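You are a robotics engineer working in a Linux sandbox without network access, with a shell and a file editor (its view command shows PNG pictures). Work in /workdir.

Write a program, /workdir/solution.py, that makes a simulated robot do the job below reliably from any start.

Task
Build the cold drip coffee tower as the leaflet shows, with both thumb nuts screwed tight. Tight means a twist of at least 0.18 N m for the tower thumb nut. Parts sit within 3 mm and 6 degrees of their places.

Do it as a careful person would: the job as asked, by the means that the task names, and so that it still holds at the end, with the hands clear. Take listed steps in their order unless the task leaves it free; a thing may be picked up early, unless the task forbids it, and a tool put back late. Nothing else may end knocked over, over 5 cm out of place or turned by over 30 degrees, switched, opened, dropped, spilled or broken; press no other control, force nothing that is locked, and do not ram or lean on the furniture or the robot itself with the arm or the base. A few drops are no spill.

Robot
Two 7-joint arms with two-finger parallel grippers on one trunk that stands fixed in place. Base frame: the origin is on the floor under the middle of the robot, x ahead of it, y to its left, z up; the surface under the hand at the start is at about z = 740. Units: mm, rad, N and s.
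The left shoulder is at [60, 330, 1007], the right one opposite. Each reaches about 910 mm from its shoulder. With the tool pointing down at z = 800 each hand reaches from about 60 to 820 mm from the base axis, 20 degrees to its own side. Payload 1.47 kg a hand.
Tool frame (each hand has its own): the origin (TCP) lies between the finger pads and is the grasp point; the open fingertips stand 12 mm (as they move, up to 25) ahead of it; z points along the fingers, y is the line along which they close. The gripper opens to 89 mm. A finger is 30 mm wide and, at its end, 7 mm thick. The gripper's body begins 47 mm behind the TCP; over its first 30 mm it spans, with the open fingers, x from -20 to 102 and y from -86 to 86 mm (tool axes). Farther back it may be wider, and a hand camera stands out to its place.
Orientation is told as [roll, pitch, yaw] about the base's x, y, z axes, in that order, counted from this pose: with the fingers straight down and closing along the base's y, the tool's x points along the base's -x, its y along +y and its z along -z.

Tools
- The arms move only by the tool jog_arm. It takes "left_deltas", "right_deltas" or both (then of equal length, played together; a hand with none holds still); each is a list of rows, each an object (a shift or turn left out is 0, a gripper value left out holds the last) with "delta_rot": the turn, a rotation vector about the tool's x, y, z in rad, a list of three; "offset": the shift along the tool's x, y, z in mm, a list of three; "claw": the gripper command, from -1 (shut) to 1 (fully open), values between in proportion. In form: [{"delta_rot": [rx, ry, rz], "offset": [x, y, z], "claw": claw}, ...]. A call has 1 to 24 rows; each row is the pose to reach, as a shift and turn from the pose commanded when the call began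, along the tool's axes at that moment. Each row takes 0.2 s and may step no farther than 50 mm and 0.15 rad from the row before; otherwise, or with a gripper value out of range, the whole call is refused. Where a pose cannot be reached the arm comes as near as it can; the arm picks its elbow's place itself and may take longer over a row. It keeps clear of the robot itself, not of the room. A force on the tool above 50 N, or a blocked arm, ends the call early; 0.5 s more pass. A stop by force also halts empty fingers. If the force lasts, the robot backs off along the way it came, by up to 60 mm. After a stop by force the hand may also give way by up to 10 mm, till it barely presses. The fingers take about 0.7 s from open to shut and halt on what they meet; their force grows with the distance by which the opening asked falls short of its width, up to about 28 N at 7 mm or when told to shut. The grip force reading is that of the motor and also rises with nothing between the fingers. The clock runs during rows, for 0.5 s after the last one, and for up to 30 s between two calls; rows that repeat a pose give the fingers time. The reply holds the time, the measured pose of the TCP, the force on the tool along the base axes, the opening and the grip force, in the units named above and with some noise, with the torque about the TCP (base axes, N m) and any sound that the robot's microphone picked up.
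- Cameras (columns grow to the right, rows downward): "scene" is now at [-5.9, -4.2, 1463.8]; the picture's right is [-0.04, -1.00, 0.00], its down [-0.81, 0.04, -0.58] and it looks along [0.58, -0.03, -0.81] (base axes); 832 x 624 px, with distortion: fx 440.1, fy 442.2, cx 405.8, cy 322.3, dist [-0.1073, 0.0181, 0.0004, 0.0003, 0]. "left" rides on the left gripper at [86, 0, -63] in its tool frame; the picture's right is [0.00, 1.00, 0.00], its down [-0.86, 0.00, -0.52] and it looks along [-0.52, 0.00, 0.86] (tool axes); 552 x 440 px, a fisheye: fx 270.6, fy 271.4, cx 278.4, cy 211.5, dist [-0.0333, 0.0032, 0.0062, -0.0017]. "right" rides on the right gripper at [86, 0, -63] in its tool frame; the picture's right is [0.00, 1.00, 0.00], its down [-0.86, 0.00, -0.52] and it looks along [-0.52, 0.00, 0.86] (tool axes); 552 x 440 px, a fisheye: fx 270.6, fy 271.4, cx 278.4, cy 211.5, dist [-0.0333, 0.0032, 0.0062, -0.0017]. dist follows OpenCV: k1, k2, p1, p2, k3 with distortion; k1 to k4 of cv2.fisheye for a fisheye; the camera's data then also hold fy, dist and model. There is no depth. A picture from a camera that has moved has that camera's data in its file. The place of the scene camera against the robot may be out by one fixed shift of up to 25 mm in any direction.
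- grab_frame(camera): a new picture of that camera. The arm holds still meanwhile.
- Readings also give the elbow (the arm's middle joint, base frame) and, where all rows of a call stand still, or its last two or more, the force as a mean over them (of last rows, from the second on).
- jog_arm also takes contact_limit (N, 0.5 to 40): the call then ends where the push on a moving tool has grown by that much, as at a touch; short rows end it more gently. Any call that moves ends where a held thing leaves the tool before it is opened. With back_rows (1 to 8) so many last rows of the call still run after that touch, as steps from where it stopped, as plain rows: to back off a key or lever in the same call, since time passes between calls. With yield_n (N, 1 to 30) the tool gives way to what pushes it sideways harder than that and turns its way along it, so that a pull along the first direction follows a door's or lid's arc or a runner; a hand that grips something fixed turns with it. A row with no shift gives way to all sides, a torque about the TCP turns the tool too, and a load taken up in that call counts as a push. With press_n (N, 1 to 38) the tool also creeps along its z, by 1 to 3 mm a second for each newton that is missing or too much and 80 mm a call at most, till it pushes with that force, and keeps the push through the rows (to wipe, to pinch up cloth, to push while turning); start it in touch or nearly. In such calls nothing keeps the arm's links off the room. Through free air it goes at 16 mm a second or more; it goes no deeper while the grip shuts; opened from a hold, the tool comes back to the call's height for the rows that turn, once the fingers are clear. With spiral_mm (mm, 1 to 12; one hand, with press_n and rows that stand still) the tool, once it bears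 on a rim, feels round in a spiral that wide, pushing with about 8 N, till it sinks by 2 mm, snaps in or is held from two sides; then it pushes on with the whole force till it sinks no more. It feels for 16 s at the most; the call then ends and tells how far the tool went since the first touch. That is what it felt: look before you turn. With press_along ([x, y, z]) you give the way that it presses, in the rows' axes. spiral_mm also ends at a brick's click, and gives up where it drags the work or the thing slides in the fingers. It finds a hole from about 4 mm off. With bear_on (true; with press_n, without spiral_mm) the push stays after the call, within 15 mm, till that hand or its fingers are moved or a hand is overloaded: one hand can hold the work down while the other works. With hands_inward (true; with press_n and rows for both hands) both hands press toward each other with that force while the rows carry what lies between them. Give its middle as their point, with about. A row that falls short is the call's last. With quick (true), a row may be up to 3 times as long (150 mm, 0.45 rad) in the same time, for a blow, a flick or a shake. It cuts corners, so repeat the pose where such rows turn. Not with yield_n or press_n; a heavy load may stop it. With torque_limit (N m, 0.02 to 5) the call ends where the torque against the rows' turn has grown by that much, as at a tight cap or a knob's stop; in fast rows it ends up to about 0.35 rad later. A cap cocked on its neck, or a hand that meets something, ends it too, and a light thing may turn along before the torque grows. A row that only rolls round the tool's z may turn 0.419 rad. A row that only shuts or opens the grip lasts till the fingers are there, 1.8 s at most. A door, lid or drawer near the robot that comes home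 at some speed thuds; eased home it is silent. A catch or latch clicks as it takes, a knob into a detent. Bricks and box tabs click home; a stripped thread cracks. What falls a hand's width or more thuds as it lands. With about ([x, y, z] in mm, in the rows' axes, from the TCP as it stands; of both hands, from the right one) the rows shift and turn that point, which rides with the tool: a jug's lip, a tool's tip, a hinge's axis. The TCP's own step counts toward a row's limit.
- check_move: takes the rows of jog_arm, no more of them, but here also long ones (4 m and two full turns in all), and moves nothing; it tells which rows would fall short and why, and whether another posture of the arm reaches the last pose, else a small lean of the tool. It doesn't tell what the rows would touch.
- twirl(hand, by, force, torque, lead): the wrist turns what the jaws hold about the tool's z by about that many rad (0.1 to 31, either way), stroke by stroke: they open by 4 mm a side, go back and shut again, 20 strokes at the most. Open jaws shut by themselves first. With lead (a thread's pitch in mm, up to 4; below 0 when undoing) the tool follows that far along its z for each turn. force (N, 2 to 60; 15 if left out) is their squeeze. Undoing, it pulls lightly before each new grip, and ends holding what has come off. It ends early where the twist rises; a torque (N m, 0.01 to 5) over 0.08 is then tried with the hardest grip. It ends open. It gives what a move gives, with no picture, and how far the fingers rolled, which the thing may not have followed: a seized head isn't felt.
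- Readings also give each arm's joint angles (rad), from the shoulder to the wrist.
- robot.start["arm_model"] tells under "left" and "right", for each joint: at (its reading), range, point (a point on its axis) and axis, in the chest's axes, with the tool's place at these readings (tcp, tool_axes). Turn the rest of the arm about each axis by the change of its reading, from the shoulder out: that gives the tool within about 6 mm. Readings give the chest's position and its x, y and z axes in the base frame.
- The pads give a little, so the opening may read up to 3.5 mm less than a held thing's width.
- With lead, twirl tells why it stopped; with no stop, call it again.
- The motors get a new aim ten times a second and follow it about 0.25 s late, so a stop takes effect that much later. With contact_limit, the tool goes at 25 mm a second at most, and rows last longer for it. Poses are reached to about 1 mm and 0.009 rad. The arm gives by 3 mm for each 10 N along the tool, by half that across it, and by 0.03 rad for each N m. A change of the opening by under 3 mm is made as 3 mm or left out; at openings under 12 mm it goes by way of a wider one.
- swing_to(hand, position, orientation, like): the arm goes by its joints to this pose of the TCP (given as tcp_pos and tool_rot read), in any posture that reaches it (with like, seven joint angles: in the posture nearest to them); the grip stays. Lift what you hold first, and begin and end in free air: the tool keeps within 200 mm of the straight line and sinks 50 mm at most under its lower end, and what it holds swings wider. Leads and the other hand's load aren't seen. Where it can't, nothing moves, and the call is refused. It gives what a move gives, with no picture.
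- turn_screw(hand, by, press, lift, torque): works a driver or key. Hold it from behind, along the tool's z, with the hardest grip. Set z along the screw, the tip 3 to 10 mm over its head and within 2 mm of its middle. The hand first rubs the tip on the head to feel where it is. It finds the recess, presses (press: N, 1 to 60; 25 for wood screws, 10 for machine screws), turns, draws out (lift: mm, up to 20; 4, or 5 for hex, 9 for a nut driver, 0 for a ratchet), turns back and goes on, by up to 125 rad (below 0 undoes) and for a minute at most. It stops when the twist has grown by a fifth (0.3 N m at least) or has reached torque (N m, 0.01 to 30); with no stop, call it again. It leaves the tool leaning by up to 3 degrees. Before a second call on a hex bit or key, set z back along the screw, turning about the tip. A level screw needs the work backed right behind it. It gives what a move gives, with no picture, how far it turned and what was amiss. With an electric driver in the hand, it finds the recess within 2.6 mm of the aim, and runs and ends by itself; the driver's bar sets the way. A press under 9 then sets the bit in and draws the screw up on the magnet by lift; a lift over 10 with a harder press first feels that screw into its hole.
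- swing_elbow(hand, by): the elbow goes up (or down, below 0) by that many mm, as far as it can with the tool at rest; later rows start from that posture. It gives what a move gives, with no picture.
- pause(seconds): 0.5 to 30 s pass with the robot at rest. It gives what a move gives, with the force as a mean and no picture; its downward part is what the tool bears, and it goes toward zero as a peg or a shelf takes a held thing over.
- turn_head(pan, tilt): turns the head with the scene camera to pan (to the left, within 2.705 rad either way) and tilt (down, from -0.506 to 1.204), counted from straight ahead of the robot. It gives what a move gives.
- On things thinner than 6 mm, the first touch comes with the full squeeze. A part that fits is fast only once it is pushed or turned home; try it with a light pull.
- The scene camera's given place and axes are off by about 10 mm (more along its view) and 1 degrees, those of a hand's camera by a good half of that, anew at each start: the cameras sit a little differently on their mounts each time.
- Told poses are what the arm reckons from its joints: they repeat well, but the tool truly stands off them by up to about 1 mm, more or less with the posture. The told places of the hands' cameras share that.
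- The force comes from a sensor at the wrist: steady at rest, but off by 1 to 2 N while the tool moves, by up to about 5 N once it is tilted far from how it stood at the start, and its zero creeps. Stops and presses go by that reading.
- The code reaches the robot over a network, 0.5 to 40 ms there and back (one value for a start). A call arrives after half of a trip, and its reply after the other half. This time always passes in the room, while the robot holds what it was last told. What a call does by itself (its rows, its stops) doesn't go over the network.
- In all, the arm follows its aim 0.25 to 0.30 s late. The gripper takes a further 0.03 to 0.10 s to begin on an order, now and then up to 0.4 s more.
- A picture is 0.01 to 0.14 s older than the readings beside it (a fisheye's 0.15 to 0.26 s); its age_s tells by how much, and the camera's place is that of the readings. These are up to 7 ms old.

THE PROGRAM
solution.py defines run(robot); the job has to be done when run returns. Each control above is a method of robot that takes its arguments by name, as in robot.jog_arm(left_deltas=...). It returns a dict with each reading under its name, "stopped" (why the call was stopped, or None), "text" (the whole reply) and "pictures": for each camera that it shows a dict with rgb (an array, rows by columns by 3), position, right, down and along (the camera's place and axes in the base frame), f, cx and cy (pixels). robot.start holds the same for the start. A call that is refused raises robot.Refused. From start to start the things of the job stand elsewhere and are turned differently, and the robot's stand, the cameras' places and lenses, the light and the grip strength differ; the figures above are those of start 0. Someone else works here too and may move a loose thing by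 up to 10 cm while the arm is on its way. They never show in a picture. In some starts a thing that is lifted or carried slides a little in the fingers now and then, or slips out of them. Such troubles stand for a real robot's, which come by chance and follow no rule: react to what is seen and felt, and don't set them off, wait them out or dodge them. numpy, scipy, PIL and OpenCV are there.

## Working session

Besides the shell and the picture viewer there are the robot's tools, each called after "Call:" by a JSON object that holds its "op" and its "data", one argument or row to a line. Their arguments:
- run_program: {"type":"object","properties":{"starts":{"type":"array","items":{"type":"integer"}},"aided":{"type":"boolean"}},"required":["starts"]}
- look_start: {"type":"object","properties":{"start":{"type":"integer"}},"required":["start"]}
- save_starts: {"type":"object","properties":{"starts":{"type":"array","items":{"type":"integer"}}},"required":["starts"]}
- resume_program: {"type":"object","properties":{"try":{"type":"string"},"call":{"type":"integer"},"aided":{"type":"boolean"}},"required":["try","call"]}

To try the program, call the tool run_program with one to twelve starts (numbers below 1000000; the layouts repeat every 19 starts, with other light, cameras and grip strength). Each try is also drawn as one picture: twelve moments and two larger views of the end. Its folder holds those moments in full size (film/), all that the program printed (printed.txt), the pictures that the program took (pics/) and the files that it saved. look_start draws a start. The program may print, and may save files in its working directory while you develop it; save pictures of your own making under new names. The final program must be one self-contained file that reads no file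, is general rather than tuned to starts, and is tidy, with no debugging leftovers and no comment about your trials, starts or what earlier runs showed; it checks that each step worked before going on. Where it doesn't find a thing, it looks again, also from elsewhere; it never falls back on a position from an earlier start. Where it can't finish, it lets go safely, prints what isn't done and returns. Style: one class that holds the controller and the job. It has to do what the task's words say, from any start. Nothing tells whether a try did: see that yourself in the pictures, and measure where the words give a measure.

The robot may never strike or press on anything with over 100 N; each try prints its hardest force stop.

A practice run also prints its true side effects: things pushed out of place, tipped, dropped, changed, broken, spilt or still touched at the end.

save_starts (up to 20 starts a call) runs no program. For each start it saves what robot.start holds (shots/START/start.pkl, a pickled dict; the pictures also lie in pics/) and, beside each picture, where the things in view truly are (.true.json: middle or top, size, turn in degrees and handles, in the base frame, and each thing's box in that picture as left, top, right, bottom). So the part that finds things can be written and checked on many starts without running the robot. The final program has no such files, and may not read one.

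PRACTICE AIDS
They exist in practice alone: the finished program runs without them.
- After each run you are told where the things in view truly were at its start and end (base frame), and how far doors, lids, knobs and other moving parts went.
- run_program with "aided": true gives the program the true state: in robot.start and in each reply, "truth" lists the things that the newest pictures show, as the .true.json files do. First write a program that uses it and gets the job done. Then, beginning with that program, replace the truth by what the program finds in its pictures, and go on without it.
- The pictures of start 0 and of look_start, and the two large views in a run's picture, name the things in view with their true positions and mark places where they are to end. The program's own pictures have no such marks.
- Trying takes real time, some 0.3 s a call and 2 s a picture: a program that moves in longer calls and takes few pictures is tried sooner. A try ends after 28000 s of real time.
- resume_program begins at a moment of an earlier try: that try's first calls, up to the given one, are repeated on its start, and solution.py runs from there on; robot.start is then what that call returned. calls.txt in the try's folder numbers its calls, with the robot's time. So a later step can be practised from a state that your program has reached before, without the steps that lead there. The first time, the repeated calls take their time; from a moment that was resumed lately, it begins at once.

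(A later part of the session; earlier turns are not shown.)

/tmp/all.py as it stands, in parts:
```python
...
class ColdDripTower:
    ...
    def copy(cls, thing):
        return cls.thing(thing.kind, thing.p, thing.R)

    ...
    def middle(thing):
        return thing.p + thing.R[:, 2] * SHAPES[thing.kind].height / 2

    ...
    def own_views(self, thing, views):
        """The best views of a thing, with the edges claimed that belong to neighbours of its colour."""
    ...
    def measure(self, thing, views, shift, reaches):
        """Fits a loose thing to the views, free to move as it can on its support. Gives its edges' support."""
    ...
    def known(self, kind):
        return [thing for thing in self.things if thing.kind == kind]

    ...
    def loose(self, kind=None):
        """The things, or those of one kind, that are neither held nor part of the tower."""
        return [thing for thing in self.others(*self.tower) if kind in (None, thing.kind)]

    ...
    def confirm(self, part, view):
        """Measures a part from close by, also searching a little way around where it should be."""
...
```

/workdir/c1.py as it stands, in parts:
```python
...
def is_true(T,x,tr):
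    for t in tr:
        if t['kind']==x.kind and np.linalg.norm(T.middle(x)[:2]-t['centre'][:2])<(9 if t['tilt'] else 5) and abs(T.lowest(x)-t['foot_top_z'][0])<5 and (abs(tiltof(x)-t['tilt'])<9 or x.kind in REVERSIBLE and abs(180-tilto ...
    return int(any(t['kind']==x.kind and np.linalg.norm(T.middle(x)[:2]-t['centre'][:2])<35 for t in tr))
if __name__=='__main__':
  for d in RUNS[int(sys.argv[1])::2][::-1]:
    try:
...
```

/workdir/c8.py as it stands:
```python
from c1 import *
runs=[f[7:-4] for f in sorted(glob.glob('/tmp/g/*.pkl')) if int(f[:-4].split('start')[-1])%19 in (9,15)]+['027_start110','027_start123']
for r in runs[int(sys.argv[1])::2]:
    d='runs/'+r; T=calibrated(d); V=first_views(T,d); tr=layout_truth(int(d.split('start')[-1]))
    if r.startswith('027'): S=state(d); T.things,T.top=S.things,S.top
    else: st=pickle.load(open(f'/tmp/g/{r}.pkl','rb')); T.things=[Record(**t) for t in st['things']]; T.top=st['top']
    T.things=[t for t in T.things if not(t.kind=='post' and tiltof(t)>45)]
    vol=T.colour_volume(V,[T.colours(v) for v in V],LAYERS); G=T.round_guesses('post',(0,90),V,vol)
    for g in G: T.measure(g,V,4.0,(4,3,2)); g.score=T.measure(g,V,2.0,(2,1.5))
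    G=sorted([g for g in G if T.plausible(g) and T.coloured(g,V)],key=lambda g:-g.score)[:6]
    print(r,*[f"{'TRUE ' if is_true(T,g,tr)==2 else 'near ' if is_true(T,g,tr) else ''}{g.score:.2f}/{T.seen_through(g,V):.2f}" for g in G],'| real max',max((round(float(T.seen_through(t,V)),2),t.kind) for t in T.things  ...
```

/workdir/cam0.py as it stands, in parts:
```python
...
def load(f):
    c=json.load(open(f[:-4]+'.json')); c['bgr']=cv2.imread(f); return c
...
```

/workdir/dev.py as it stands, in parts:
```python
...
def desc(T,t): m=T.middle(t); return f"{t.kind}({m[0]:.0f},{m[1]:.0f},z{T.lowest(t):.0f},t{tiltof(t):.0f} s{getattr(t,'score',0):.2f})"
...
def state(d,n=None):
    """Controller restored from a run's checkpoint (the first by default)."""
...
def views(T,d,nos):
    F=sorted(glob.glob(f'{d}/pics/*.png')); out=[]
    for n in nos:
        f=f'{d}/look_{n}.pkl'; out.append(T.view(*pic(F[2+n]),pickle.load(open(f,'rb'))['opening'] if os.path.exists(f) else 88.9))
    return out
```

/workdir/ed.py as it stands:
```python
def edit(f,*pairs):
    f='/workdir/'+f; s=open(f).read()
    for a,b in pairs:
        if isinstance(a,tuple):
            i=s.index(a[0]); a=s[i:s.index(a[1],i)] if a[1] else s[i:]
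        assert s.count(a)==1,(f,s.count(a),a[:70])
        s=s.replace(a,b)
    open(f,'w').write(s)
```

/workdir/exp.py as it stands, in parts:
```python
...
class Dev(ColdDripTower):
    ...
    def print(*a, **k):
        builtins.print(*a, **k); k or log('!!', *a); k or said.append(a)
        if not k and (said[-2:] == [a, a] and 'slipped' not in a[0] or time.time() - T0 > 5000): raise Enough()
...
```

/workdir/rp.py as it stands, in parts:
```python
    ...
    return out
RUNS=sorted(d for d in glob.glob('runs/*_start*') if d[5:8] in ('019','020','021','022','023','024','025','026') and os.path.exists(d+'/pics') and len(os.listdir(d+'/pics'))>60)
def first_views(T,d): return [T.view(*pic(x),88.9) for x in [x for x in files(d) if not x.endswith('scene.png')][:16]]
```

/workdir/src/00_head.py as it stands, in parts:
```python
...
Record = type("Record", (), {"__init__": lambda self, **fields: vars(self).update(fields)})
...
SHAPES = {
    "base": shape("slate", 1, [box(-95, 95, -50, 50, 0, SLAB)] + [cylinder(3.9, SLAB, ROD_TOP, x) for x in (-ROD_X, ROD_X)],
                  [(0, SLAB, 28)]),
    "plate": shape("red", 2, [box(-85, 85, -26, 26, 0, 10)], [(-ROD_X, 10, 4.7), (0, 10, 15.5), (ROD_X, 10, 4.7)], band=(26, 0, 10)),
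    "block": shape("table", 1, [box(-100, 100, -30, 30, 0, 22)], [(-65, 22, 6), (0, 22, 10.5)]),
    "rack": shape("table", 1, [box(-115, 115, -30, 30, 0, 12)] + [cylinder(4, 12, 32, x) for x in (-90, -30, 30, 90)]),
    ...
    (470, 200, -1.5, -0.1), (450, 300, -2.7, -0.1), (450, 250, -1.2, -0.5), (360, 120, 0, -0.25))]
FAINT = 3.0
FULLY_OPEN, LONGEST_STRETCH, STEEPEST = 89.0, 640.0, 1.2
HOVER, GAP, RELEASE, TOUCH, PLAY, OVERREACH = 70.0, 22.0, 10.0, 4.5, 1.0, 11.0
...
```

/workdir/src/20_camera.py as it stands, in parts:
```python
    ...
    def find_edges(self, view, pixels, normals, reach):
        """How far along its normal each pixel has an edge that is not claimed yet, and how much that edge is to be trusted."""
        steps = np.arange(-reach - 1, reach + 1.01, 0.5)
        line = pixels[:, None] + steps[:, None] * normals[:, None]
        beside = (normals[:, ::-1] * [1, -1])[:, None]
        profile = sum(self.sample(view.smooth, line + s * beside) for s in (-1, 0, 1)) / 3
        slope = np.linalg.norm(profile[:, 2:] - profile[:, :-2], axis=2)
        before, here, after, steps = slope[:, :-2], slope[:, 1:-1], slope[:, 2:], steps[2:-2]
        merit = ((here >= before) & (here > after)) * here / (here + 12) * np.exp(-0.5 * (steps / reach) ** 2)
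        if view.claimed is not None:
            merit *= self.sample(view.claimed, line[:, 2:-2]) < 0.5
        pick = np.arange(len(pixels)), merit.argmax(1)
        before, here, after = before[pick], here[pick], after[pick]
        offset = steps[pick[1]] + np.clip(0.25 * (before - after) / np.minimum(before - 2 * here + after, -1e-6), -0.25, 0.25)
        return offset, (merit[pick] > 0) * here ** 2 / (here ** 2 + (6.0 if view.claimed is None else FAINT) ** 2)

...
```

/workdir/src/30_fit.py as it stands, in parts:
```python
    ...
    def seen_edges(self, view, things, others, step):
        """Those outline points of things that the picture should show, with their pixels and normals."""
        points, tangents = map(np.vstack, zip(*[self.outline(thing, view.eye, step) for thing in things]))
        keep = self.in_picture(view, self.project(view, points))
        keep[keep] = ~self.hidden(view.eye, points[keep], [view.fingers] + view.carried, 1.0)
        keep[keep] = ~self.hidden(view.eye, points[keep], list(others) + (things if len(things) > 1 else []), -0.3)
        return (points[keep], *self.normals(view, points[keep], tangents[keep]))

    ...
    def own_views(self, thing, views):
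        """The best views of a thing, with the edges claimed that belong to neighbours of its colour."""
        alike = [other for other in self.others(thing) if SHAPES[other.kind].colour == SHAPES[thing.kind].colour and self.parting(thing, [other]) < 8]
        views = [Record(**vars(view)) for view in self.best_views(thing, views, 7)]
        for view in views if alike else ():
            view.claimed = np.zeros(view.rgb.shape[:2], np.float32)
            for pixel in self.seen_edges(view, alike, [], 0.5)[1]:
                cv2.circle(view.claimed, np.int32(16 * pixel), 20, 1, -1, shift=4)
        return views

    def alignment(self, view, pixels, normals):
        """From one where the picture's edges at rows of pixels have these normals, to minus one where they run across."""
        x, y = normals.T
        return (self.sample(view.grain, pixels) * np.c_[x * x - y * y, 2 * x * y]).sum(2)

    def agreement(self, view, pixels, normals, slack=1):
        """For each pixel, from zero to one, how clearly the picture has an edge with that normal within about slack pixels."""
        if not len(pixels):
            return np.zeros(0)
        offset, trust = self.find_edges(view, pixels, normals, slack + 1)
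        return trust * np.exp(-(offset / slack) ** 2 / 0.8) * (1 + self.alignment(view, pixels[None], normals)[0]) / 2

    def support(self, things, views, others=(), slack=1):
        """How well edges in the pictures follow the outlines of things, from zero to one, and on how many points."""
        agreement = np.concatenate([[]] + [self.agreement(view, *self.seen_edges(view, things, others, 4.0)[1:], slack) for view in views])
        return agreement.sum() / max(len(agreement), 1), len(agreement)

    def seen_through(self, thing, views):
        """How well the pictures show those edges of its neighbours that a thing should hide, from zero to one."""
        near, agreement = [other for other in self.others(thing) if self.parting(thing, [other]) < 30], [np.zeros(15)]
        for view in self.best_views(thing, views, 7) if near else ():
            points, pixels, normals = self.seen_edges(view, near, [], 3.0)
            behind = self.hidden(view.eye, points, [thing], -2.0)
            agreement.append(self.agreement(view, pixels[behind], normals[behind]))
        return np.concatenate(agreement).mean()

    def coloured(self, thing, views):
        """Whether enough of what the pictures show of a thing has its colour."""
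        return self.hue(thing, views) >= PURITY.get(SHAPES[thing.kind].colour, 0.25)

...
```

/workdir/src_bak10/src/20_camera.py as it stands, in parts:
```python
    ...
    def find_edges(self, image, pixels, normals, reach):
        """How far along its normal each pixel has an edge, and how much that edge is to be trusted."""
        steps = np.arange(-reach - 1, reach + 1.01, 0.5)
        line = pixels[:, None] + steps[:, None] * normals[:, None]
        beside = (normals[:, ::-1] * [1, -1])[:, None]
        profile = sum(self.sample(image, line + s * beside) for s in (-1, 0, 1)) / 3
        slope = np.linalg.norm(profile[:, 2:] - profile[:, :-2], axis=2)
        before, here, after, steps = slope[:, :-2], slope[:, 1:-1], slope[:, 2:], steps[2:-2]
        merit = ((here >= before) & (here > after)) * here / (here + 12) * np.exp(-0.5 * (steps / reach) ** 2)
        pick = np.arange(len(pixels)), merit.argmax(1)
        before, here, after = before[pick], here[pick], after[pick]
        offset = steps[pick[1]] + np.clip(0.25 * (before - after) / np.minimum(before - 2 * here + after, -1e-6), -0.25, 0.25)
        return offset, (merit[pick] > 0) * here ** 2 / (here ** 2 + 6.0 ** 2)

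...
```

```bash
cd /workdir && export OMP_NUM_THREADS=1 && python - <<'E'
from ed import edit
edit('src/20_camera.py',('here ** 2 / (here ** 2 + (6.0 if view.claimed is None else FAINT) ** 2)','here ** 2 / (here ** 2 + 6.0 ** 2)'))
edit('src/00_head.py',('FAINT = 3.0\n',''))
edit('src/30_fit.py',
 (('    def agreement(','    def coloured('),'''    def support(self, things, views, others=(), slack=1):
        """How well edges in the pictures follow the outlines of things, from zero to one, and on how many points.

        Among neighbours of the same colour edges are faint, so that there only their direction counts.
        """
        total, count = 0.0, 0
        for view in views:
            _, pixels, normals = self.seen_edges(view, things, others, 4.0)
            if len(pixels):
                agreement = self.alignment(view, pixels[None], normals)[0]
                if view.claimed is None:
                    offset, trust = self.find_edges(view, pixels, normals, slack + 1)
                    agreement = trust * np.exp(-(offset / slack) ** 2 / 0.8) * (1 + agreement) / 2
                total, count = total + agreement.sum(), count + len(pixels)
        return total / max(count, 1), count

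'''),
 ('''                cv2.circle(view.claimed, np.int32(16 * pixel), 20, 1, -1, shift=4)
''','''                cv2.circle(view.claimed, np.int32(16 * pixel), 20, 1, -1, shift=4)
            view.grain = view.grain * (1 - view.claimed[..., None])
'''))
E
sed -i 's|/{T.seen_through(g,V):.2f}||; s|,.| real max.,max.*,flush=True)|,flush=True)|' c8.py 2>/dev/null; python - <<'E'
s=open('/workdir/c8.py').read().split('\n')
s=[l for l in s if not l.strip().startswith('print(r')]+['''    print(r,*[f"{'TRUE ' if is_true(T,g,tr)==2 else 'near ' if is_true(T,g,tr) else ''}{desc(T,g)[4:]}" for g in G[:5]],'| plates',[round(T.measure(p,V,2.0,(2,1.5)),2) for p in T.known('plate')],flush=True)''']
open('/workdir/c8.py','w').write('\n'.join(s))
E
(timeout 550 python c8.py 0 > /tmp/a0.txt 2>&1 &) ; timeout 550 python c8.py 1 > /tmp/a1.txt 2>&1; sleep 10; cat /tmp/a0.txt /tmp/a1.txt
```

```text
020_start9 TRUE (443,142,z749,t89 s0.59) (575,-281,z748,t87 s0.22) (843,381,z737,t87 s0.19) (897,186,z739,t92 s0.19) (578,-371,z748,t93 s0.18) | plates [np.float64(0.67), np.float64(0.56)]
023_start28 TRUE (444,143,z749,t87 s0.58) (578,-279,z749,t88 s0.26) (580,-378,z749,t89 s0.24) (881,195,z738,t87 s0.18) (884,170,z738,t92 s0.18) | plates [np.float64(0.64), np.float64(0.54)]
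024_start47 TRUE (444,143,z748,t88 s0.60) (578,-376,z747,t87 s0.21) (882,173,z740,t90 s0.20) (884,197,z737,t86 s0.18) (607,-266,z750,t90 s0.17) | plates [np.float64(0.67), np.float64(0.66)]
026_start104 TRUE (445,143,z748,t88 s0.58) (853,373,z739,t91 s0.21) (889,169,z737,t93 s0.20) (579,-369,z748,t92 s0.17) (888,195,z738,t87 s0.16) | plates [np.float64(0.63), np.float64(0.6)]
027_start110 TRUE (610,273,z749,t89 s0.46) near (597,273,z750,t90 s0.28) (665,-71,z749,t89 s0.17) (944,486,z738,t92 s0.17) (681,-162,z749,t91 s0.17) | plates [np.float64(0.71), np.float64(0.58)]
022_start9 TRUE (443,142,z749,t89 s0.59) (598,-369,z749,t91 s0.19) (876,173,z739,t89 s0.19) (575,-280,z748,t86 s0.19) (576,-377,z748,t88 s0.19) | plates [np.float64(0.67), np.float64(0.6)]
023_start34 TRUE (612,271,z750,t90 s0.47) near (597,273,z750,t91 s0.30) (943,483,z740,t90 s0.20) (860,-433,z740,t90 s0.18) (670,-74,z749,t88 s0.16) | plates [np.float64(0.67), np.float64(0.61)]
024_start53 TRUE (612,273,z750,t90 s0.51) near (597,274,z750,t90 s0.30) (942,487,z739,t91 s0.21) (940,513,z739,t92 s0.19) (646,-75,z749,t88 s0.18) | plates [np.float64(0.76), np.float64(0.73)]
026_start110 TRUE (610,273,z749,t89 s0.46) near (595,273,z750,t90 s0.28) (943,487,z739,t91 s0.17) (640,-76,z748,t88 s0.16) (665,-73,z749,t88 s0.16) | plates [np.float64(0.69), np.float64(0.53)]
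027_start123 TRUE (444,140,z750,t90 s0.59) (578,-278,z749,t89 s0.22) (579,-369,z748,t93 s0.21) (850,373,z739,t89 s0.19) (885,195,z738,t86 s0.17) | plates [np.float64(0.68), np.float64(0.64)]
```

```bash
cd /workdir && export OMP_NUM_THREADS=1 && cat > c10.py <<'E'
from rp import *
for r,n in (('023_start34',37),('024_start53',97),('024_start47',75),('023_start28',74),('027_start123',70),('027_start123',75)):
    d='runs/'+r; T=state(d); L=pickle.load(open(f'{d}/look_{n}.pkl','rb'))
    T.things=[Record(**t) for t in L['things']]; T.tower=[T.things[i] for i in L['tower']]; T.mount=L['mount']
    for t in T.things: t.solids=SHAPES[t.kind].solids; t.sided=getattr(t,'sided',False)
    v=views(T,d,[n])[0]; part=min([t for t in T.loose('post')],key=lambda t:np.linalg.norm(T.middle(t)-v.fingers.p))
    out=[]
    for off in ((0,0),(3,0),(-3,0),(0,3),(0,-3),(25,0),(0,40)):
        p,R=part.p.copy(),part.R.copy(); part.p=part.p+[*off,0]
        try: T.confirm(part,v); out.append(f"{np.round(T.middle(part),1)} {T.measure(part,[v],2.0,(2,1.5)):.2f}")
        except Trouble as e: out.append('refuted'); T.things.append(part)
        part.p,part.R=p,R
    print(r,n,T.own_views(part,[v])[0].claimed is not None,*out,sep=' | ')
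E
python c10.py
```

```text
023_start34 | 37 | True | [611.3 271.4 759.8] 0.55 | [611.7 271.7 759.8] 0.56 | [611.1 270.9 759.8] 0.54 | [611.3 272.1 761.9] 0.48 | [611.2 270.7 759.8] 0.57 | refuted | refuted
024_start53 | 97 | True | [610.4 273.8 759.8] 0.74 | [610.4 273.7 759.8] 0.74 | [610.3 273.8 759.8] 0.73 | [610.3 273.9 759.8] 0.73 | [610.5 273.7 759.8] 0.74 | refuted | refuted
024_start47 | 75 | True | [442.3 142.5 759.8] 0.63 | [442.6 142.5 759.8] 0.63 | [442.3 142.5 759.8] 0.63 | [442.6 142.7 759.8] 0.63 | [442.3 142.5 759.8] 0.63 | refuted | refuted
023_start28 | 74 | True | [441.9 141.6 759.8] 0.65 | [442.  141.6 759.8] 0.65 | [441.9 141.6 759.8] 0.65 | [441.9 141.6 759.8] 0.65 | [441.9 141.5 759.8] 0.65 | refuted | refuted
027_start123 | 70 | True | [443.8 141.4 759.8] 0.83 | [443.8 141.4 759.8] 0.83 | [443.8 141.4 759.8] 0.83 | [443.8 141.4 759.8] 0.83 | [443.8 141.4 759.8] 0.83 | [471.3 137.8 759.8] 0.32 | refuted
027_start123 | 75 | True | [434.   67.7 757. ] 0.79 | [434.   67.8 757.3] 0.79 | [433.9  67.7 757. ] 0.79 | [433.9  68.  757. ] 0.79 | [434.8  63.8 758.9] 0.57 | refuted | [430.2  96.5 757.9] 0.29
```

```bash
cd /workdir && export OMP_NUM_THREADS=1 && sed -i "s/'024','025','026')/'024','025','026','027')/" rp.py && sed -i "s/for d in RUNS\[int(sys.argv\[1\])::2\]\[::-1\]:/for d in RUNS[::-1][:int(sys.argv[2])][int(sys.argv[1])::2]:/" c1.py && (timeout 570 python c1.py 0 24 > /tmp/a0.txt 2>&1 &) ; timeout 560 python c1.py 1 24 > /tmp/a1.txt 2>&1; sleep 5; cat /tmp/a0.txt /tmp/a1.txt
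```

```text
027_start134 MISS [] odd [] []
027_start127 MISS [('flask', [500.0, -211.0, 770.0], 35)] odd ['flask(501,-210,z739,t34 s0.49)'] []
027_start125 MISS [('nozzle', [347.0, -218.0, 754.0], 41)] odd ['nozzle(347,-218,z739,t41 s0.50)'] []
027_start122 MISS [('flask', [557.0, -209.0, 770.0], 73)] odd ['flask(556,-207,z739,t72 s0.48)'] []
027_start119 MISS [] odd [] []
027_start110 MISS [] odd [] []
026_start111 MISS [] odd [] []
026_start109 MISS [('flask', [496.0, -204.0, 766.0], 90)] odd ['flask(498,-202,z740,t90 s0.38)'] []
026_start107 MISS [] odd [] []
026_start105 MISS [] odd [] []
026_start103 MISS [('flask', [557.0, -209.0, 770.0], 73)] odd ['flask(555,-208,z739,t72 s0.48)'] []
026_start101 MISS [] odd [] []
027_start132 MISS [] odd [] []
027_start126 MISS [] odd [] []
027_start123 MISS [] odd [] []
027_start120 MISS [] odd [] []
027_start118 MISS [] odd [] []
027_start109 MISS [] odd [] []
026_start110 MISS [] odd [] []
026_start108 MISS [('flask', [500.0, -211.0, 770.0], 35)] odd ['flask(498,-209,z739,t34 s0.51)'] []
026_start106 MISS [('nozzle', [347.0, -218.0, 754.0], 41)] odd ['nozzle(346,-217,z739,t41 s0.52)'] []
026_start104 MISS [] odd [] []
026_start102 MISS [] odd [] []
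026_start100 MISS [] odd [] []
```

```bash
cd /workdir && grep -n '^!!\|^??' runs/027_start*/log.txt | cut -c1-190; n=$(grep -n 'tower is no longer' runs/027_start109/log.txt | cut -d: -f1); sed -n "$((n-28)),$((n+12))p" runs/027_start109/log.txt | cut -c1-170
```

```text
runs/027_start109/log.txt:101:!! Setback: the fingers missed the funnel
runs/027_start109/log.txt:216:?? MOVED beaker funnel [452.  74. 812.] -> [450.  74. 812.] t0 call 157
runs/027_start109/log.txt:370:?? MOVED amber filter cup [452.  73. 860.] -> [452.  75. 860.] t0 call 254
runs/027_start109/log.txt:601:?? MOVED beaker funnel [450.  74. 812.] -> [452.  74. 812.] t0 call 406
runs/027_start109/log.txt:661:!! Setback: the tower is no longer where it was
runs/027_start109/log.txt:789:!! The tower is built and both nuts are tight.
runs/027_start110/log.txt:105:?? MOVED brass drip nozzle [481. -21. 756.] -> [440. -60. 756.] t0 call 92
runs/027_start110/log.txt:326:?? MOVED beaker funnel [576.  58. 812.] -> [576.  60. 812.] t0 call 247
runs/027_start110/log.txt:397:?? MOVED tower post [614.  54. 984.] -> [615.  54. 970.] t90 call 294
runs/027_start110/log.txt:435:!! Setback: the cup met something over its seat
runs/027_start110/log.txt:512:!! Setback: the cup met something over its seat
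runs/027_start118/log.txt:191:?? MOVED beaker funnel [511.   4. 812.] -> [509.   5. 812.] t0 call 131
runs/027_start118/log.txt:286:!! Setback: the fingers missed the basket
runs/027_start118/log.txt:345:!! Setback: the basket slipped out of the fingers
runs/027_start118/log.txt:353:?? MOVED mesh basket [ 324. -103.  758.] -> [342. -77. 758.] t0 call 244
runs/027_start118/log.txt:766:!! The tower is built and both nuts are tight.
runs/027_start119/log.txt:799:!! The tower is built and both nuts are tight.
runs/027_start120/log.txt:148:?? MOVED beaker funnel [ 579. -118.  812.] -> [ 579. -115.  812.] t0 call 104
runs/027_start120/log.txt:605:!! Setback: the nozzle slipped out of the fingers
runs/027_start120/log.txt:836:!! The tower is built and both nuts are tight.
runs/027_start122/log.txt:91:!! Setback: the funnel slipped out of the fingers
runs/027_start122/log.txt:99:?? MOVED beaker funnel [395. 146. 747.] -> [391. 140. 747.] t0 call 74
runs/027_start122/log.txt:360:?? MOVED amber filter cup [642. 101. 860.] -> [641. 103. 860.] t0 call 248
runs/027_start122/log.txt:361:?? MOVED tower plate [642. 101. 842.] -> [641. 103. 842.] t0 call 248
runs/027_start122/log.txt:458:?? MOVED tower post [687. 175. 988.] -> [642. 167. 988.] t1 call 311
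runs/027_start122/log.txt:486:!! Setback: the flask is no longer where it was
runs/027_start122/log.txt:545:?? MOVED blue water flask [ 557. -209.  770.] -> [ 537. -203.  770.] t34 call 375
runs/027_start122/log.txt:679:?? MOVED tower plate [642. 102. 927.] -> [640. 103. 927.] t0 call 465
runs/027_start122/log.txt:726:!! Setback: the flask is no longer where it was
runs/027_start123/log.txt:132:!! Setback: the post slipped out of the fingers
runs/027_start123/log.txt:140:?? MOVED tower post [456.  24. 777.] -> [434.  67. 757.] t79 call 99
runs/027_start123/log.txt:580:?? MOVED amber filter cup [ 441. -158.  860.] -> [ 439. -158.  860.] t0 call 391
runs/027_start123/log.txt:725:!! The tower is built and both nuts are tight.
runs/027_start125/log.txt:288:?? MOVED coffee beaker [482. 120. 783.] -> [482. 122. 783.] t0 call 194
runs/027_start125/log.txt:460:?? MOVED tower post [336. 102. 777.] -> [300.  80. 750.] t90 call 303
runs/027_start125/log.txt:691:?? MOVED spreader lid [482. 122. 893.] -> [482. 120. 893.] t0 call 469
runs/027_start125/log.txt:799:!! The tower is built and both nuts are tight.
runs/027_start126/log.txt:634:!! The tower is built and both nuts are tight.
runs/027_start127/log.txt:9:?? MOVED tower post [687. 125. 777.] -> [699. 161. 777.] t0 call 6
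runs/027_start127/log.txt:12:?? MOVED tower post [699. 161. 777.] -> [687. 125. 777.] t0 call 8
runs/027_start127/log.txt:13:?? MOVED tower post [687. 125. 777.] -> [699. 161. 777.] t0 call 8
runs/027_start127/log.txt:16:?? MOVED tower post [699. 161. 777.] -> [687. 125. 777.] t0 call 10
runs/027_start127/log.txt:17:?? MOVED tower post [687. 125. 777.] -> [699. 161. 777.] t0 call 10
runs/027_start127/log.txt:20:?? MOVED tower post [699. 161. 777.] -> [687. 125. 777.] t0 call 12
runs/027_start127/log.txt:21:?? MOVED tower post [687. 125. 777.] -> [699. 161. 777.] t0 call 12
runs/027_start127/log.txt:24:?? MOVED tower post [699. 161. 777.] -> [687. 125. 777.] t0 call 14
runs/027_start127/log.txt:25:?? MOVED tower post [687. 125. 777.] -> [699. 161. 777.] t0 call 14
runs/027_start127/log.txt:28:?? MOVED tower post [699. 161. 777.] -> [687. 125. 777.] t0 call 16
runs/027_start127/log.txt:29:?? MOVED tower post [687. 125. 777.] -> [699. 161. 777.] t0 call 16
runs/027_start127/log.txt:32:?? MOVED tower post [699. 161. 777.] -> [687. 125. 777.] t0 call 18
runs/027_start127/log.txt:33:?? MOVED tower post [687. 125. 777.] -> [699. 161. 777.] t0 call 18
runs/027_start127/log.txt:36:?? MOVED tower post [699. 161. 777.] -> [687. 125. 777.] t0 call 20
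runs/027_start127/log.txt:37:?? MOVED tower post [687. 125. 777.] -> [699. 161. 777.] t0 call 20
runs/027_start127/log.txt:42:?? MOVED tower post [699. 161. 777.] -> [687. 125. 777.] t0 call 24
runs/027_start127/log.txt:43:?? MOVED tower post [687. 125. 777.] -> [699. 161. 777.] t0 call 24
runs/027_start127/log.txt:46:?? MOVED tower post [699. 161. 777.] -> [687. 125. 777.] t0 call 26
runs/027_start127/log.txt:47:?? MOVED tower post [687. 125. 777.] -> [699. 161. 777.] t0 call 26
runs/027_start127/log.txt:50:?? MOVED tower post [699. 161. 777.] -> [687. 125. 777.] t0 call 28
runs/027_start127/log.txt:51:?? MOVED tower post [687. 125. 777.] -> [699. 161. 777.] t0 call 28
runs/027_start127/log.txt:54:?? MOVED tower post [699. 161. 777.] -> [687. 125. 777.] t0 call 30
runs/027_start127/log.txt:55:?? MOVED tower post [687. 125. 777.] -> [699. 161. 777.] t0 call 30
runs/027_start127/log.txt:58:?? MOVED tower post [699. 161. 777.] -> [687. 125. 777.] t0 call 32
runs/027_start127/log.txt:59:?? MOVED tower post [687. 125. 777.] -> [699. 161. 777.] t0 call 32
runs/027_start127/log.txt:62:?? MOVED tower post [699. 161. 777.] -> [687. 125. 777.] t0 call 34
runs/027_start127/log.txt:63:?? MOVED tower post [687. 125. 777.] -> [699. 161. 777.] t0 call 34
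runs/027_start127/log.txt:66:?? MOVED tower post [699. 161. 777.] -> [687. 125. 777.] t0 call 36
runs/027_start127/log.txt:67:?? MOVED tower post [687. 125. 777.] -> [699. 161. 777.] t0 call 36
runs/027_start127/log.txt:70:?? MOVED tower post [699. 161. 777.] -> [687. 125. 777.] t0 call 38
runs/027_start127/log.txt:71:?? MOVED tower post [687. 125. 777.] -> [699. 161. 777.] t0 call 38
runs/027_start127/log.txt:82:?? MOVED tower post [699. 161. 777.] -> [687. 125. 777.] t0 call 44
runs/027_start127/log.txt:83:?? MOVED tower post [687. 125. 777.] -> [699. 161. 777.] t0 call 44
runs/027_start127/log.txt:92:?? MOVED tower post [699. 161. 777.] -> [687. 125. 777.] t0 call 50
runs/027_start127/log.txt:93:?? MOVED tower post [687. 125. 777.] -> [699. 161. 777.] t0 call 50
runs/027_start127/log.txt:100:?? MOVED tower post [699. 161. 777.] -> [687. 125. 777.] t0 call 53
runs/027_start127/log.txt:101:?? MOVED tower post [687. 125. 777.] -> [699. 161. 777.] t0 call 53
runs/027_start127/log.txt:107:?? MOVED tower post [699. 161. 777.] -> [687. 125. 777.] t0 call 55
runs/027_start127/log.txt:108:?? MOVED tower post [687. 125. 777.] -> [699. 161. 777.] t0 call 55
runs/027_start127/log.txt:131:?? MOVED tower post [699. 161. 777.] -> [687. 125. 777.] t0 call 68
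runs/027_start127/log.txt:132:?? MOVED tower post [687. 125. 777.] -> [699. 161. 777.] t0 call 68
runs/027_start127/log.txt:142:?? MOVED tower post [699. 161. 777.] -> [687. 125. 777.] t0 call 74
runs/027_start127/log.txt:143:?? MOVED tower post [687. 125. 777.] -> [699. 161. 777.] t0 call 74
runs/027_start127/log.txt:152:?? MOVED tower post [699. 161. 777.] -> [687. 125. 777.] t0 call 80
runs/027_start127/log.txt:153:?? MOVED tower post [687. 125. 777.] -> [699. 161. 777.] t0 call 80
runs/027_start127/log.txt:159:?? MOVED tower post [699. 161. 777.] -> [687. 125. 777.] t0 call 82
runs/027_start127/log.txt:160:?? MOVED tower post [687. 125. 777.] -> [699. 161. 777.] t0 call 82
runs/027_start127/log.txt:172:?? MOVED tower post [699. 161. 777.] -> [687. 125. 777.] t0 call 88
runs/027_start127/log.txt:173:?? MOVED tower post [687. 125. 777.] -> [699. 161. 777.] t0 call 88
runs/027_start127/log.txt:183:?? MOVED tower post [699. 161. 777.] -> [687. 125. 777.] t0 call 94
runs/027_start127/log.txt:184:?? MOVED tower post [687. 125. 777.] -> [699. 161. 777.] t0 call 94
runs/027_start127/log.txt:194:?? MOVED tower post [699. 161. 777.] -> [687. 125. 777.] t0 call 101
runs/027_start127/log.txt:195:?? MOVED tower post [687. 125. 777.] -> [699. 161. 777.] t0 call 101
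runs/027_start127/log.txt:198:?? MOVED tower post [699. 161. 777.] -> [687. 125. 777.] t0 call 103
runs/027_start127/log.txt:199:?? MOVED tower post [687. 125. 777.] -> [699. 161. 777.] t0 call 103
runs/027_start127/log.txt:205:?? MOVED tower post [699. 161. 777.] -> [687. 125. 777.] t0 call 105
runs/027_start127/log.txt:206:?? MOVED tower post [687. 125. 777.] -> [699. 161. 777.] t0 call 105
runs/027_start127/log.txt:223:?? MOVED tower post [699. 161. 777.] -> [687. 125. 777.] t0 call 114
runs/027_start127/log.txt:224:?? MOVED tower post [687. 125. 777.] -> [699. 161. 777.] t0 call 114
runs/027_start127/log.txt:235:?? MOVED tower post [699. 161. 777.] -> [687. 125. 777.] t0 call 121
runs/027_start127/log.txt:236:?? MOVED tower post [687. 125. 777.] -> [699. 161. 777.] t0 call 121
runs/027_start127/log.txt:246:?? MOVED tower post [699. 161. 777.] -> [687. 125. 777.] t0 call 128
runs/027_start127/log.txt:729:!! The tower is built and both nuts are tight.
runs/027_start132/log.txt:9:?? MOVED tower post [469. 249. 777.] -> [485. 203. 777.] t0 call 6
runs/027_start132/log.txt:12:?? MOVED tower post [485. 203. 777.] -> [469. 249. 777.] t0 call 8
runs/027_start132/log.txt:13:?? MOVED tower post [469. 249. 777.] -> [485. 203. 777.] t0 call 8
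runs/027_start132/log.txt:16:?? MOVED tower post [485. 203. 777.] -> [469. 249. 777.] t0 call 10
runs/027_start132/log.txt:17:?? MOVED tower post [469. 249. 777.] -> [485. 203. 777.] t0 call 10
runs/027_start132/log.txt:20:?? MOVED tower post [485. 203. 777.] -> [469. 249. 777.] t0 call 12
runs/027_start132/log.txt:21:?? MOVED tower post [469. 249. 777.] -> [485. 203. 777.] t0 call 12
runs/027_start132/log.txt:24:?? MOVED tower post [485. 203. 777.] -> [469. 249. 777.] t0 call 14
runs/027_start132/log.txt:25:?? MOVED tower post [469. 249. 777.] -> [485. 203. 777.] t0 call 14
runs/027_start132/log.txt:28:?? MOVED tower post [485. 203. 777.] -> [469. 249. 777.] t0 call 16
runs/027_start132/log.txt:29:?? MOVED tower post [469. 249. 777.] -> [485. 203. 777.] t0 call 16
runs/027_start132/log.txt:32:?? MOVED tower post [485. 203. 777.] -> [469. 249. 777.] t0 call 18
runs/027_start132/log.txt:33:?? MOVED tower post [469. 249. 777.] -> [485. 203. 777.] t0 call 18
runs/027_start132/log.txt:36:?? MOVED tower post [485. 203. 777.] -> [469. 249. 777.] t0 call 20
runs/027_start132/log.txt:37:?? MOVED tower post [469. 249. 777.] -> [485. 203. 777.] t0 call 20
runs/027_start132/log.txt:42:?? MOVED tower post [485. 203. 777.] -> [469. 249. 777.] t0 call 24
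runs/027_start132/log.txt:43:?? MOVED tower post [469. 249. 777.] -> [485. 203. 777.] t0 call 24
runs/027_start132/log.txt:46:?? MOVED tower post [485. 203. 777.] -> [469. 249. 777.] t0 call 26
runs/027_start132/log.txt:47:?? MOVED tower post [469. 249. 777.] -> [485. 203. 777.] t0 call 26
runs/027_start132/log.txt:50:?? MOVED tower post [485. 203. 777.] -> [469. 249. 777.] t0 call 28
runs/027_start132/log.txt:51:?? MOVED tower post [469. 249. 777.] -> [485. 203. 777.] t0 call 28
runs/027_start132/log.txt:54:?? MOVED tower post [485. 203. 777.] -> [469. 249. 777.] t0 call 30
runs/027_start132/log.txt:55:?? MOVED tower post [469. 249. 777.] -> [485. 203. 777.] t0 call 30
runs/027_start132/log.txt:58:?? MOVED tower post [485. 203. 777.] -> [469. 249. 777.] t0 call 32
runs/027_start132/log.txt:59:?? MOVED tower post [469. 249. 777.] -> [485. 203. 777.] t0 call 32
runs/027_start132/log.txt:62:?? MOVED tower post [485. 203. 777.] -> [469. 249. 777.] t0 call 34
runs/027_start132/log.txt:63:?? MOVED tower post [469. 249. 777.] -> [485. 203. 777.] t0 call 34
runs/027_start132/log.txt:66:?? MOVED tower post [485. 203. 777.] -> [469. 249. 777.] t0 call 36
runs/027_start132/log.txt:67:?? MOVED tower post [469. 249. 777.] -> [485. 203. 777.] t0 call 36
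runs/027_start132/log.txt:70:?? MOVED tower post [485. 203. 777.] -> [469. 249. 777.] t0 call 38
runs/027_start132/log.txt:71:?? MOVED tower post [469. 249. 777.] -> [485. 203. 777.] t0 call 38
runs/027_start132/log.txt:82:?? MOVED tower post [485. 203. 777.] -> [469. 249. 777.] t0 call 44
runs/027_start132/log.txt:83:?? MOVED tower post [469. 249. 777.] -> [485. 203. 777.] t0 call 44
runs/027_start132/log.txt:92:?? MOVED tower post [485. 203. 777.] -> [469. 249. 777.] t0 call 50
runs/027_start132/log.txt:93:?? MOVED tower post [469. 249. 777.] -> [485. 203. 777.] t0 call 50
runs/027_start132/log.txt:99:?? MOVED tower post [485. 203. 777.] -> [469. 249. 777.] t0 call 52
runs/027_start132/log.txt:100:?? MOVED tower post [469. 249. 777.] -> [485. 203. 777.] t0 call 52
runs/027_start132/log.txt:112:?? MOVED tower post [485. 203. 777.] -> [469. 249. 777.] t0 call 58
runs/027_start132/log.txt:113:?? MOVED tower post [469. 249. 777.] -> [485. 203. 777.] t0 call 58
runs/027_start132/log.txt:123:?? MOVED tower post [485. 203. 777.] -> [469. 249. 777.] t0 call 64
runs/027_start132/log.txt:124:?? MOVED tower post [469. 249. 777.] -> [485. 203. 777.] t0 call 64
runs/027_start132/log.txt:133:?? MOVED tower post [485. 203. 777.] -> [469. 249. 777.] t0 call 70
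runs/027_start132/log.txt:134:?? MOVED tower post [469. 249. 777.] -> [485. 203. 777.] t0 call 70
runs/027_start132/log.txt:140:?? MOVED tower post [485. 203. 777.] -> [469. 249. 777.] t0 call 72
runs/027_start132/log.txt:141:?? MOVED tower post [469. 249. 777.] -> [485. 203. 777.] t0 call 72
runs/027_start132/log.txt:153:?? MOVED tower post [485. 203. 777.] -> [469. 249. 777.] t0 call 78
runs/027_start132/log.txt:154:?? MOVED tower post [469. 249. 777.] -> [485. 203. 777.] t0 call 78
runs/027_start132/log.txt:164:?? MOVED tower post [485. 203. 777.] -> [469. 249. 777.] t0 call 84
runs/027_start132/log.txt:165:?? MOVED tower post [469. 249. 777.] -> [485. 203. 777.] t0 call 84
runs/027_start132/log.txt:176:?? MOVED tower post [485. 203. 777.] -> [469. 249. 777.] t0 call 92
runs/027_start132/log.txt:453:!! Setback: the fingers missed the basket
runs/027_start132/log.txt:974:!! The tower is built and both nuts are tight.
runs/027_start134/log.txt:56:!! Setback: the fingers missed the beaker
runs/027_start134/log.txt:160:!! Setback: there is no free way for the right hand
runs/027_start134/log.txt:163:!! Setback: the right arm fell short of a pose
runs/027_start134/log.txt:657:?? MOVED coffee beaker [ 611. -150.  783.] -> [ 609. -151.  783.] t0 call 449
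runs/027_start134/log.txt:832:!! The tower is built and both nuts are tight.
   #425 jog_arm r t1171 [442.3, 87.3, 974.6] [0.003, -0.958, -0.879] F[-0.3, -0.4, -1.4] w36.8   q[1.253, 0.623, -0.129, 1.361, -0.764, 1.649, -0.997]
   #426 jog_arm r t1174 [442.0, 87.0, 962.1] [0.007, -0.967, -0.883] F[0.0, -0.9, 1.0] w36.8 4.5 stopped in row 15 (right hand): the force on the tool change
  sink to 905.5 -> [452.6  75.4 914.1] True
   #427 jog_arm r t1176 [442.0, 86.8, 963.5] [0.0, -0.964, -0.879] F[1.8, -1.0, -0.1] w36.8   q[1.251, 0.637, -0.127, 1.37, -0.766, 1.641, -0.979]
  centre [452.6  75.4 914.1] -> [452.3  75.2 915.5] axis [450.6  75.8 740. ]
   #428 jog_arm r t1177 [440.7, 86.9, 962.5] [0.0, -0.964, -0.879] F[-0.5, -0.1, -0.1] w48.1   q[1.253, 0.635, -0.126, 1.374, -0.766, 1.639, -0.977]
   #429 jog_arm r t1179 [441.0, 87.4, 998.2] [0.002, -0.964, -0.879] F[-0.5, 0.0, -0.3] w48.1   q[1.257, 0.609, -0.127, 1.321, -0.773, 1.696, -1.03]
   #430 pic right no.99
   #431 jog_arm r t1180 [440.9, 87.1, 1001.0] [0.0, -0.964, -0.879] F[-0.6, 0.0, -0.3] w48.1   q[1.257, 0.607, -0.127, 1.316, -0.773, 1.702, -1.035]
  sits nozzle[452.7  75.5 914. ]t0.2 s0.61 n66
   #432 jog_arm r t1185 [300.8, -400.4, 1098.7] [-0.002, -0.003, 3.14] F[0.2, 0.5, -0.3] w48.1   q[0.487, -0.885, -0.429, 2.274, -0.328, 1.702, 0.162]
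   #433 swing_to r t1187 [299.9, -400.1, 1099.4] [0.0, -0.002, -3.138] F[-0.1, 0.3, -0.3] w48.1   q[-0.281, -0.764, -0.002, 2.293, -0.002, 1.613, -0.286]
== flask 195 0 call 433 real 2527
   #434 check 'every row is in reach'
pick left flask[ 528.5 -202.4  767. ]t90.0 tilt 45 grasp [26.7  0.  52.1] open 72 pick [ 472.72 -203.38  785.      3.16   -0.79   -0.  ] place [469.21  77.89 990.76   3.2
   #435 jog_arm l t1207 [473.5, -203.4, 854.3] [-0.001, 0.785, -3.121] F[-0.2, 0.0, 0.3] w38.0   q[-1.211, -1.098, 2.018, 1.7, 0.374, 0.501, 1.014]
   #436 jog_arm l t1209 [473.3, -203.5, 855.5] [-0.001, 0.785, -3.121] F[-0.3, -0.1, 0.3] w72.0   q[-1.21, -1.096, 2.016, 1.7, 0.374, 0.503, 1.012]
   #437 pic left no.100
  confirm flask[ 526.1 -203.4  766.3]t89.9 s0.41 n78
  confirm flask[ 525.9 -203.6  766.5]t89.4 s0.39 n77
   #438 jog_arm l t1210 [470.3, -204.5, 849.5] [-0.001, 0.785, -3.122] F[-0.5, 0.0, 0.2] w72.0   q[-1.206, -1.107, 2.021, 1.702, 0.377, 0.497, 1.021]
   #439 jog_arm l t1214 [469.9, -204.7, 785.3] [-0.001, 0.785, -3.121] F[-0.5, -0.2, 0.3] w72.0 6.0 
   #440 jog_arm l t1215 [469.9, -204.6, 785.3] [-0.001, 0.785, -3.121] F[-0.4, -0.2, 0.3] w52.7   q[-1.248, -1.215, 2.096, 1.681, 0.422, 0.421, 1.065]
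   #441 jog_arm l t1217 [470.1, -204.4, 855.2] [0.0, 0.785, -3.114] F[-0.5, -0.4, -0.4] w52.7   q[-1.197, -1.108, 2.005, 1.696, 0.389, 0.518, 1.014]
   #442 jog_arm l t1222 [469.6, 77.9, 1044.2] [-0.002, -0.785, -3.016] F[-0.3, -0.8, -0.1] w52.7   q[-2.4, -0.787, 2.327, 0.92, 0.791, 2.367, 0.358]
   #443 pic left no.101
  load [26.1  0.1 55.8] change [-0.7  0.1  3.1] True s0.00 tilt 0.4 true off [2.  0.7 0.7] t0
  fit_tower base[452.4  74.9 740. ]t0.0 s0.22 n510
!! Setback: the tower is no longer where it was
== clear 443
   #444 jog_arm l t1224 [469.6, 77.7, 1049.2] [-0.002, -0.783, -3.016] F[-0.3, -0.8, -0.3] w52.7   q[-2.409, -0.789, 2.328, 0.899, 0.799, 2.381, 0.368]
   #445 jog_arm l t1228 [307.8, 120.3, 868.4] [0.0, -0.775, 1.962] F[-0.4, -0.4, -0.4] w52.7   q[-1.658, -0.325, 2.484, 2.073, -0.082, 1.534, -0.37]
   #446 pic left no.102
  load [26.2  0.6 55.7] change [ 0.1  0.5 -0.1] True s0.00 tilt 0.2 true off [ 0.5 -0.9  0.7] t0
   #447 jog_arm l t1230 [308.6, 121.6, 862.6] [0.002, -0.775, 1.962] F[-0.1, -0.5, -0.4] w52.7   q[-1.66, -0.337, 2.482, 2.079, -0.077, 1.518, -0.375]
   #448 jog_arm l t1234 [307.8, 122.0, 805.8] [0.002, -0.775, 1.96] F[-0.3, -0.2, -0.3] w52.7 9.0 
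  sink to 747.0 -> [299.4 140.4 747.7] False
   #449 jog_arm l t1236 [308.3, 121.8, 797.6] [0.002, -0.775, 1.96] F[-0.5, -0.3, 0.5] w52.7 4.5 stopped in row 11 (left hand): the force on the tool changed
  sink to 729.0 -> [299.9 140.2 739.5] True
   #450 jog_arm l t1238 [308.3, 121.8, 797.6] [0.002, -0.775, 1.96] F[-0.4, -0.4, 0.1] w64.5   q[-1.723, -0.476, 2.552, 2.11, -0.016, 1.36, -0.389]
   #451 jog_arm l t1239 [308.2, 122.1, 832.9] [0.002, -0.775, 1.96] F[-0.2, -0.3, 0.3] w64.5   q[-1.684, -0.398, 2.508, 2.1, -0.049, 1.443, -0.382]
```

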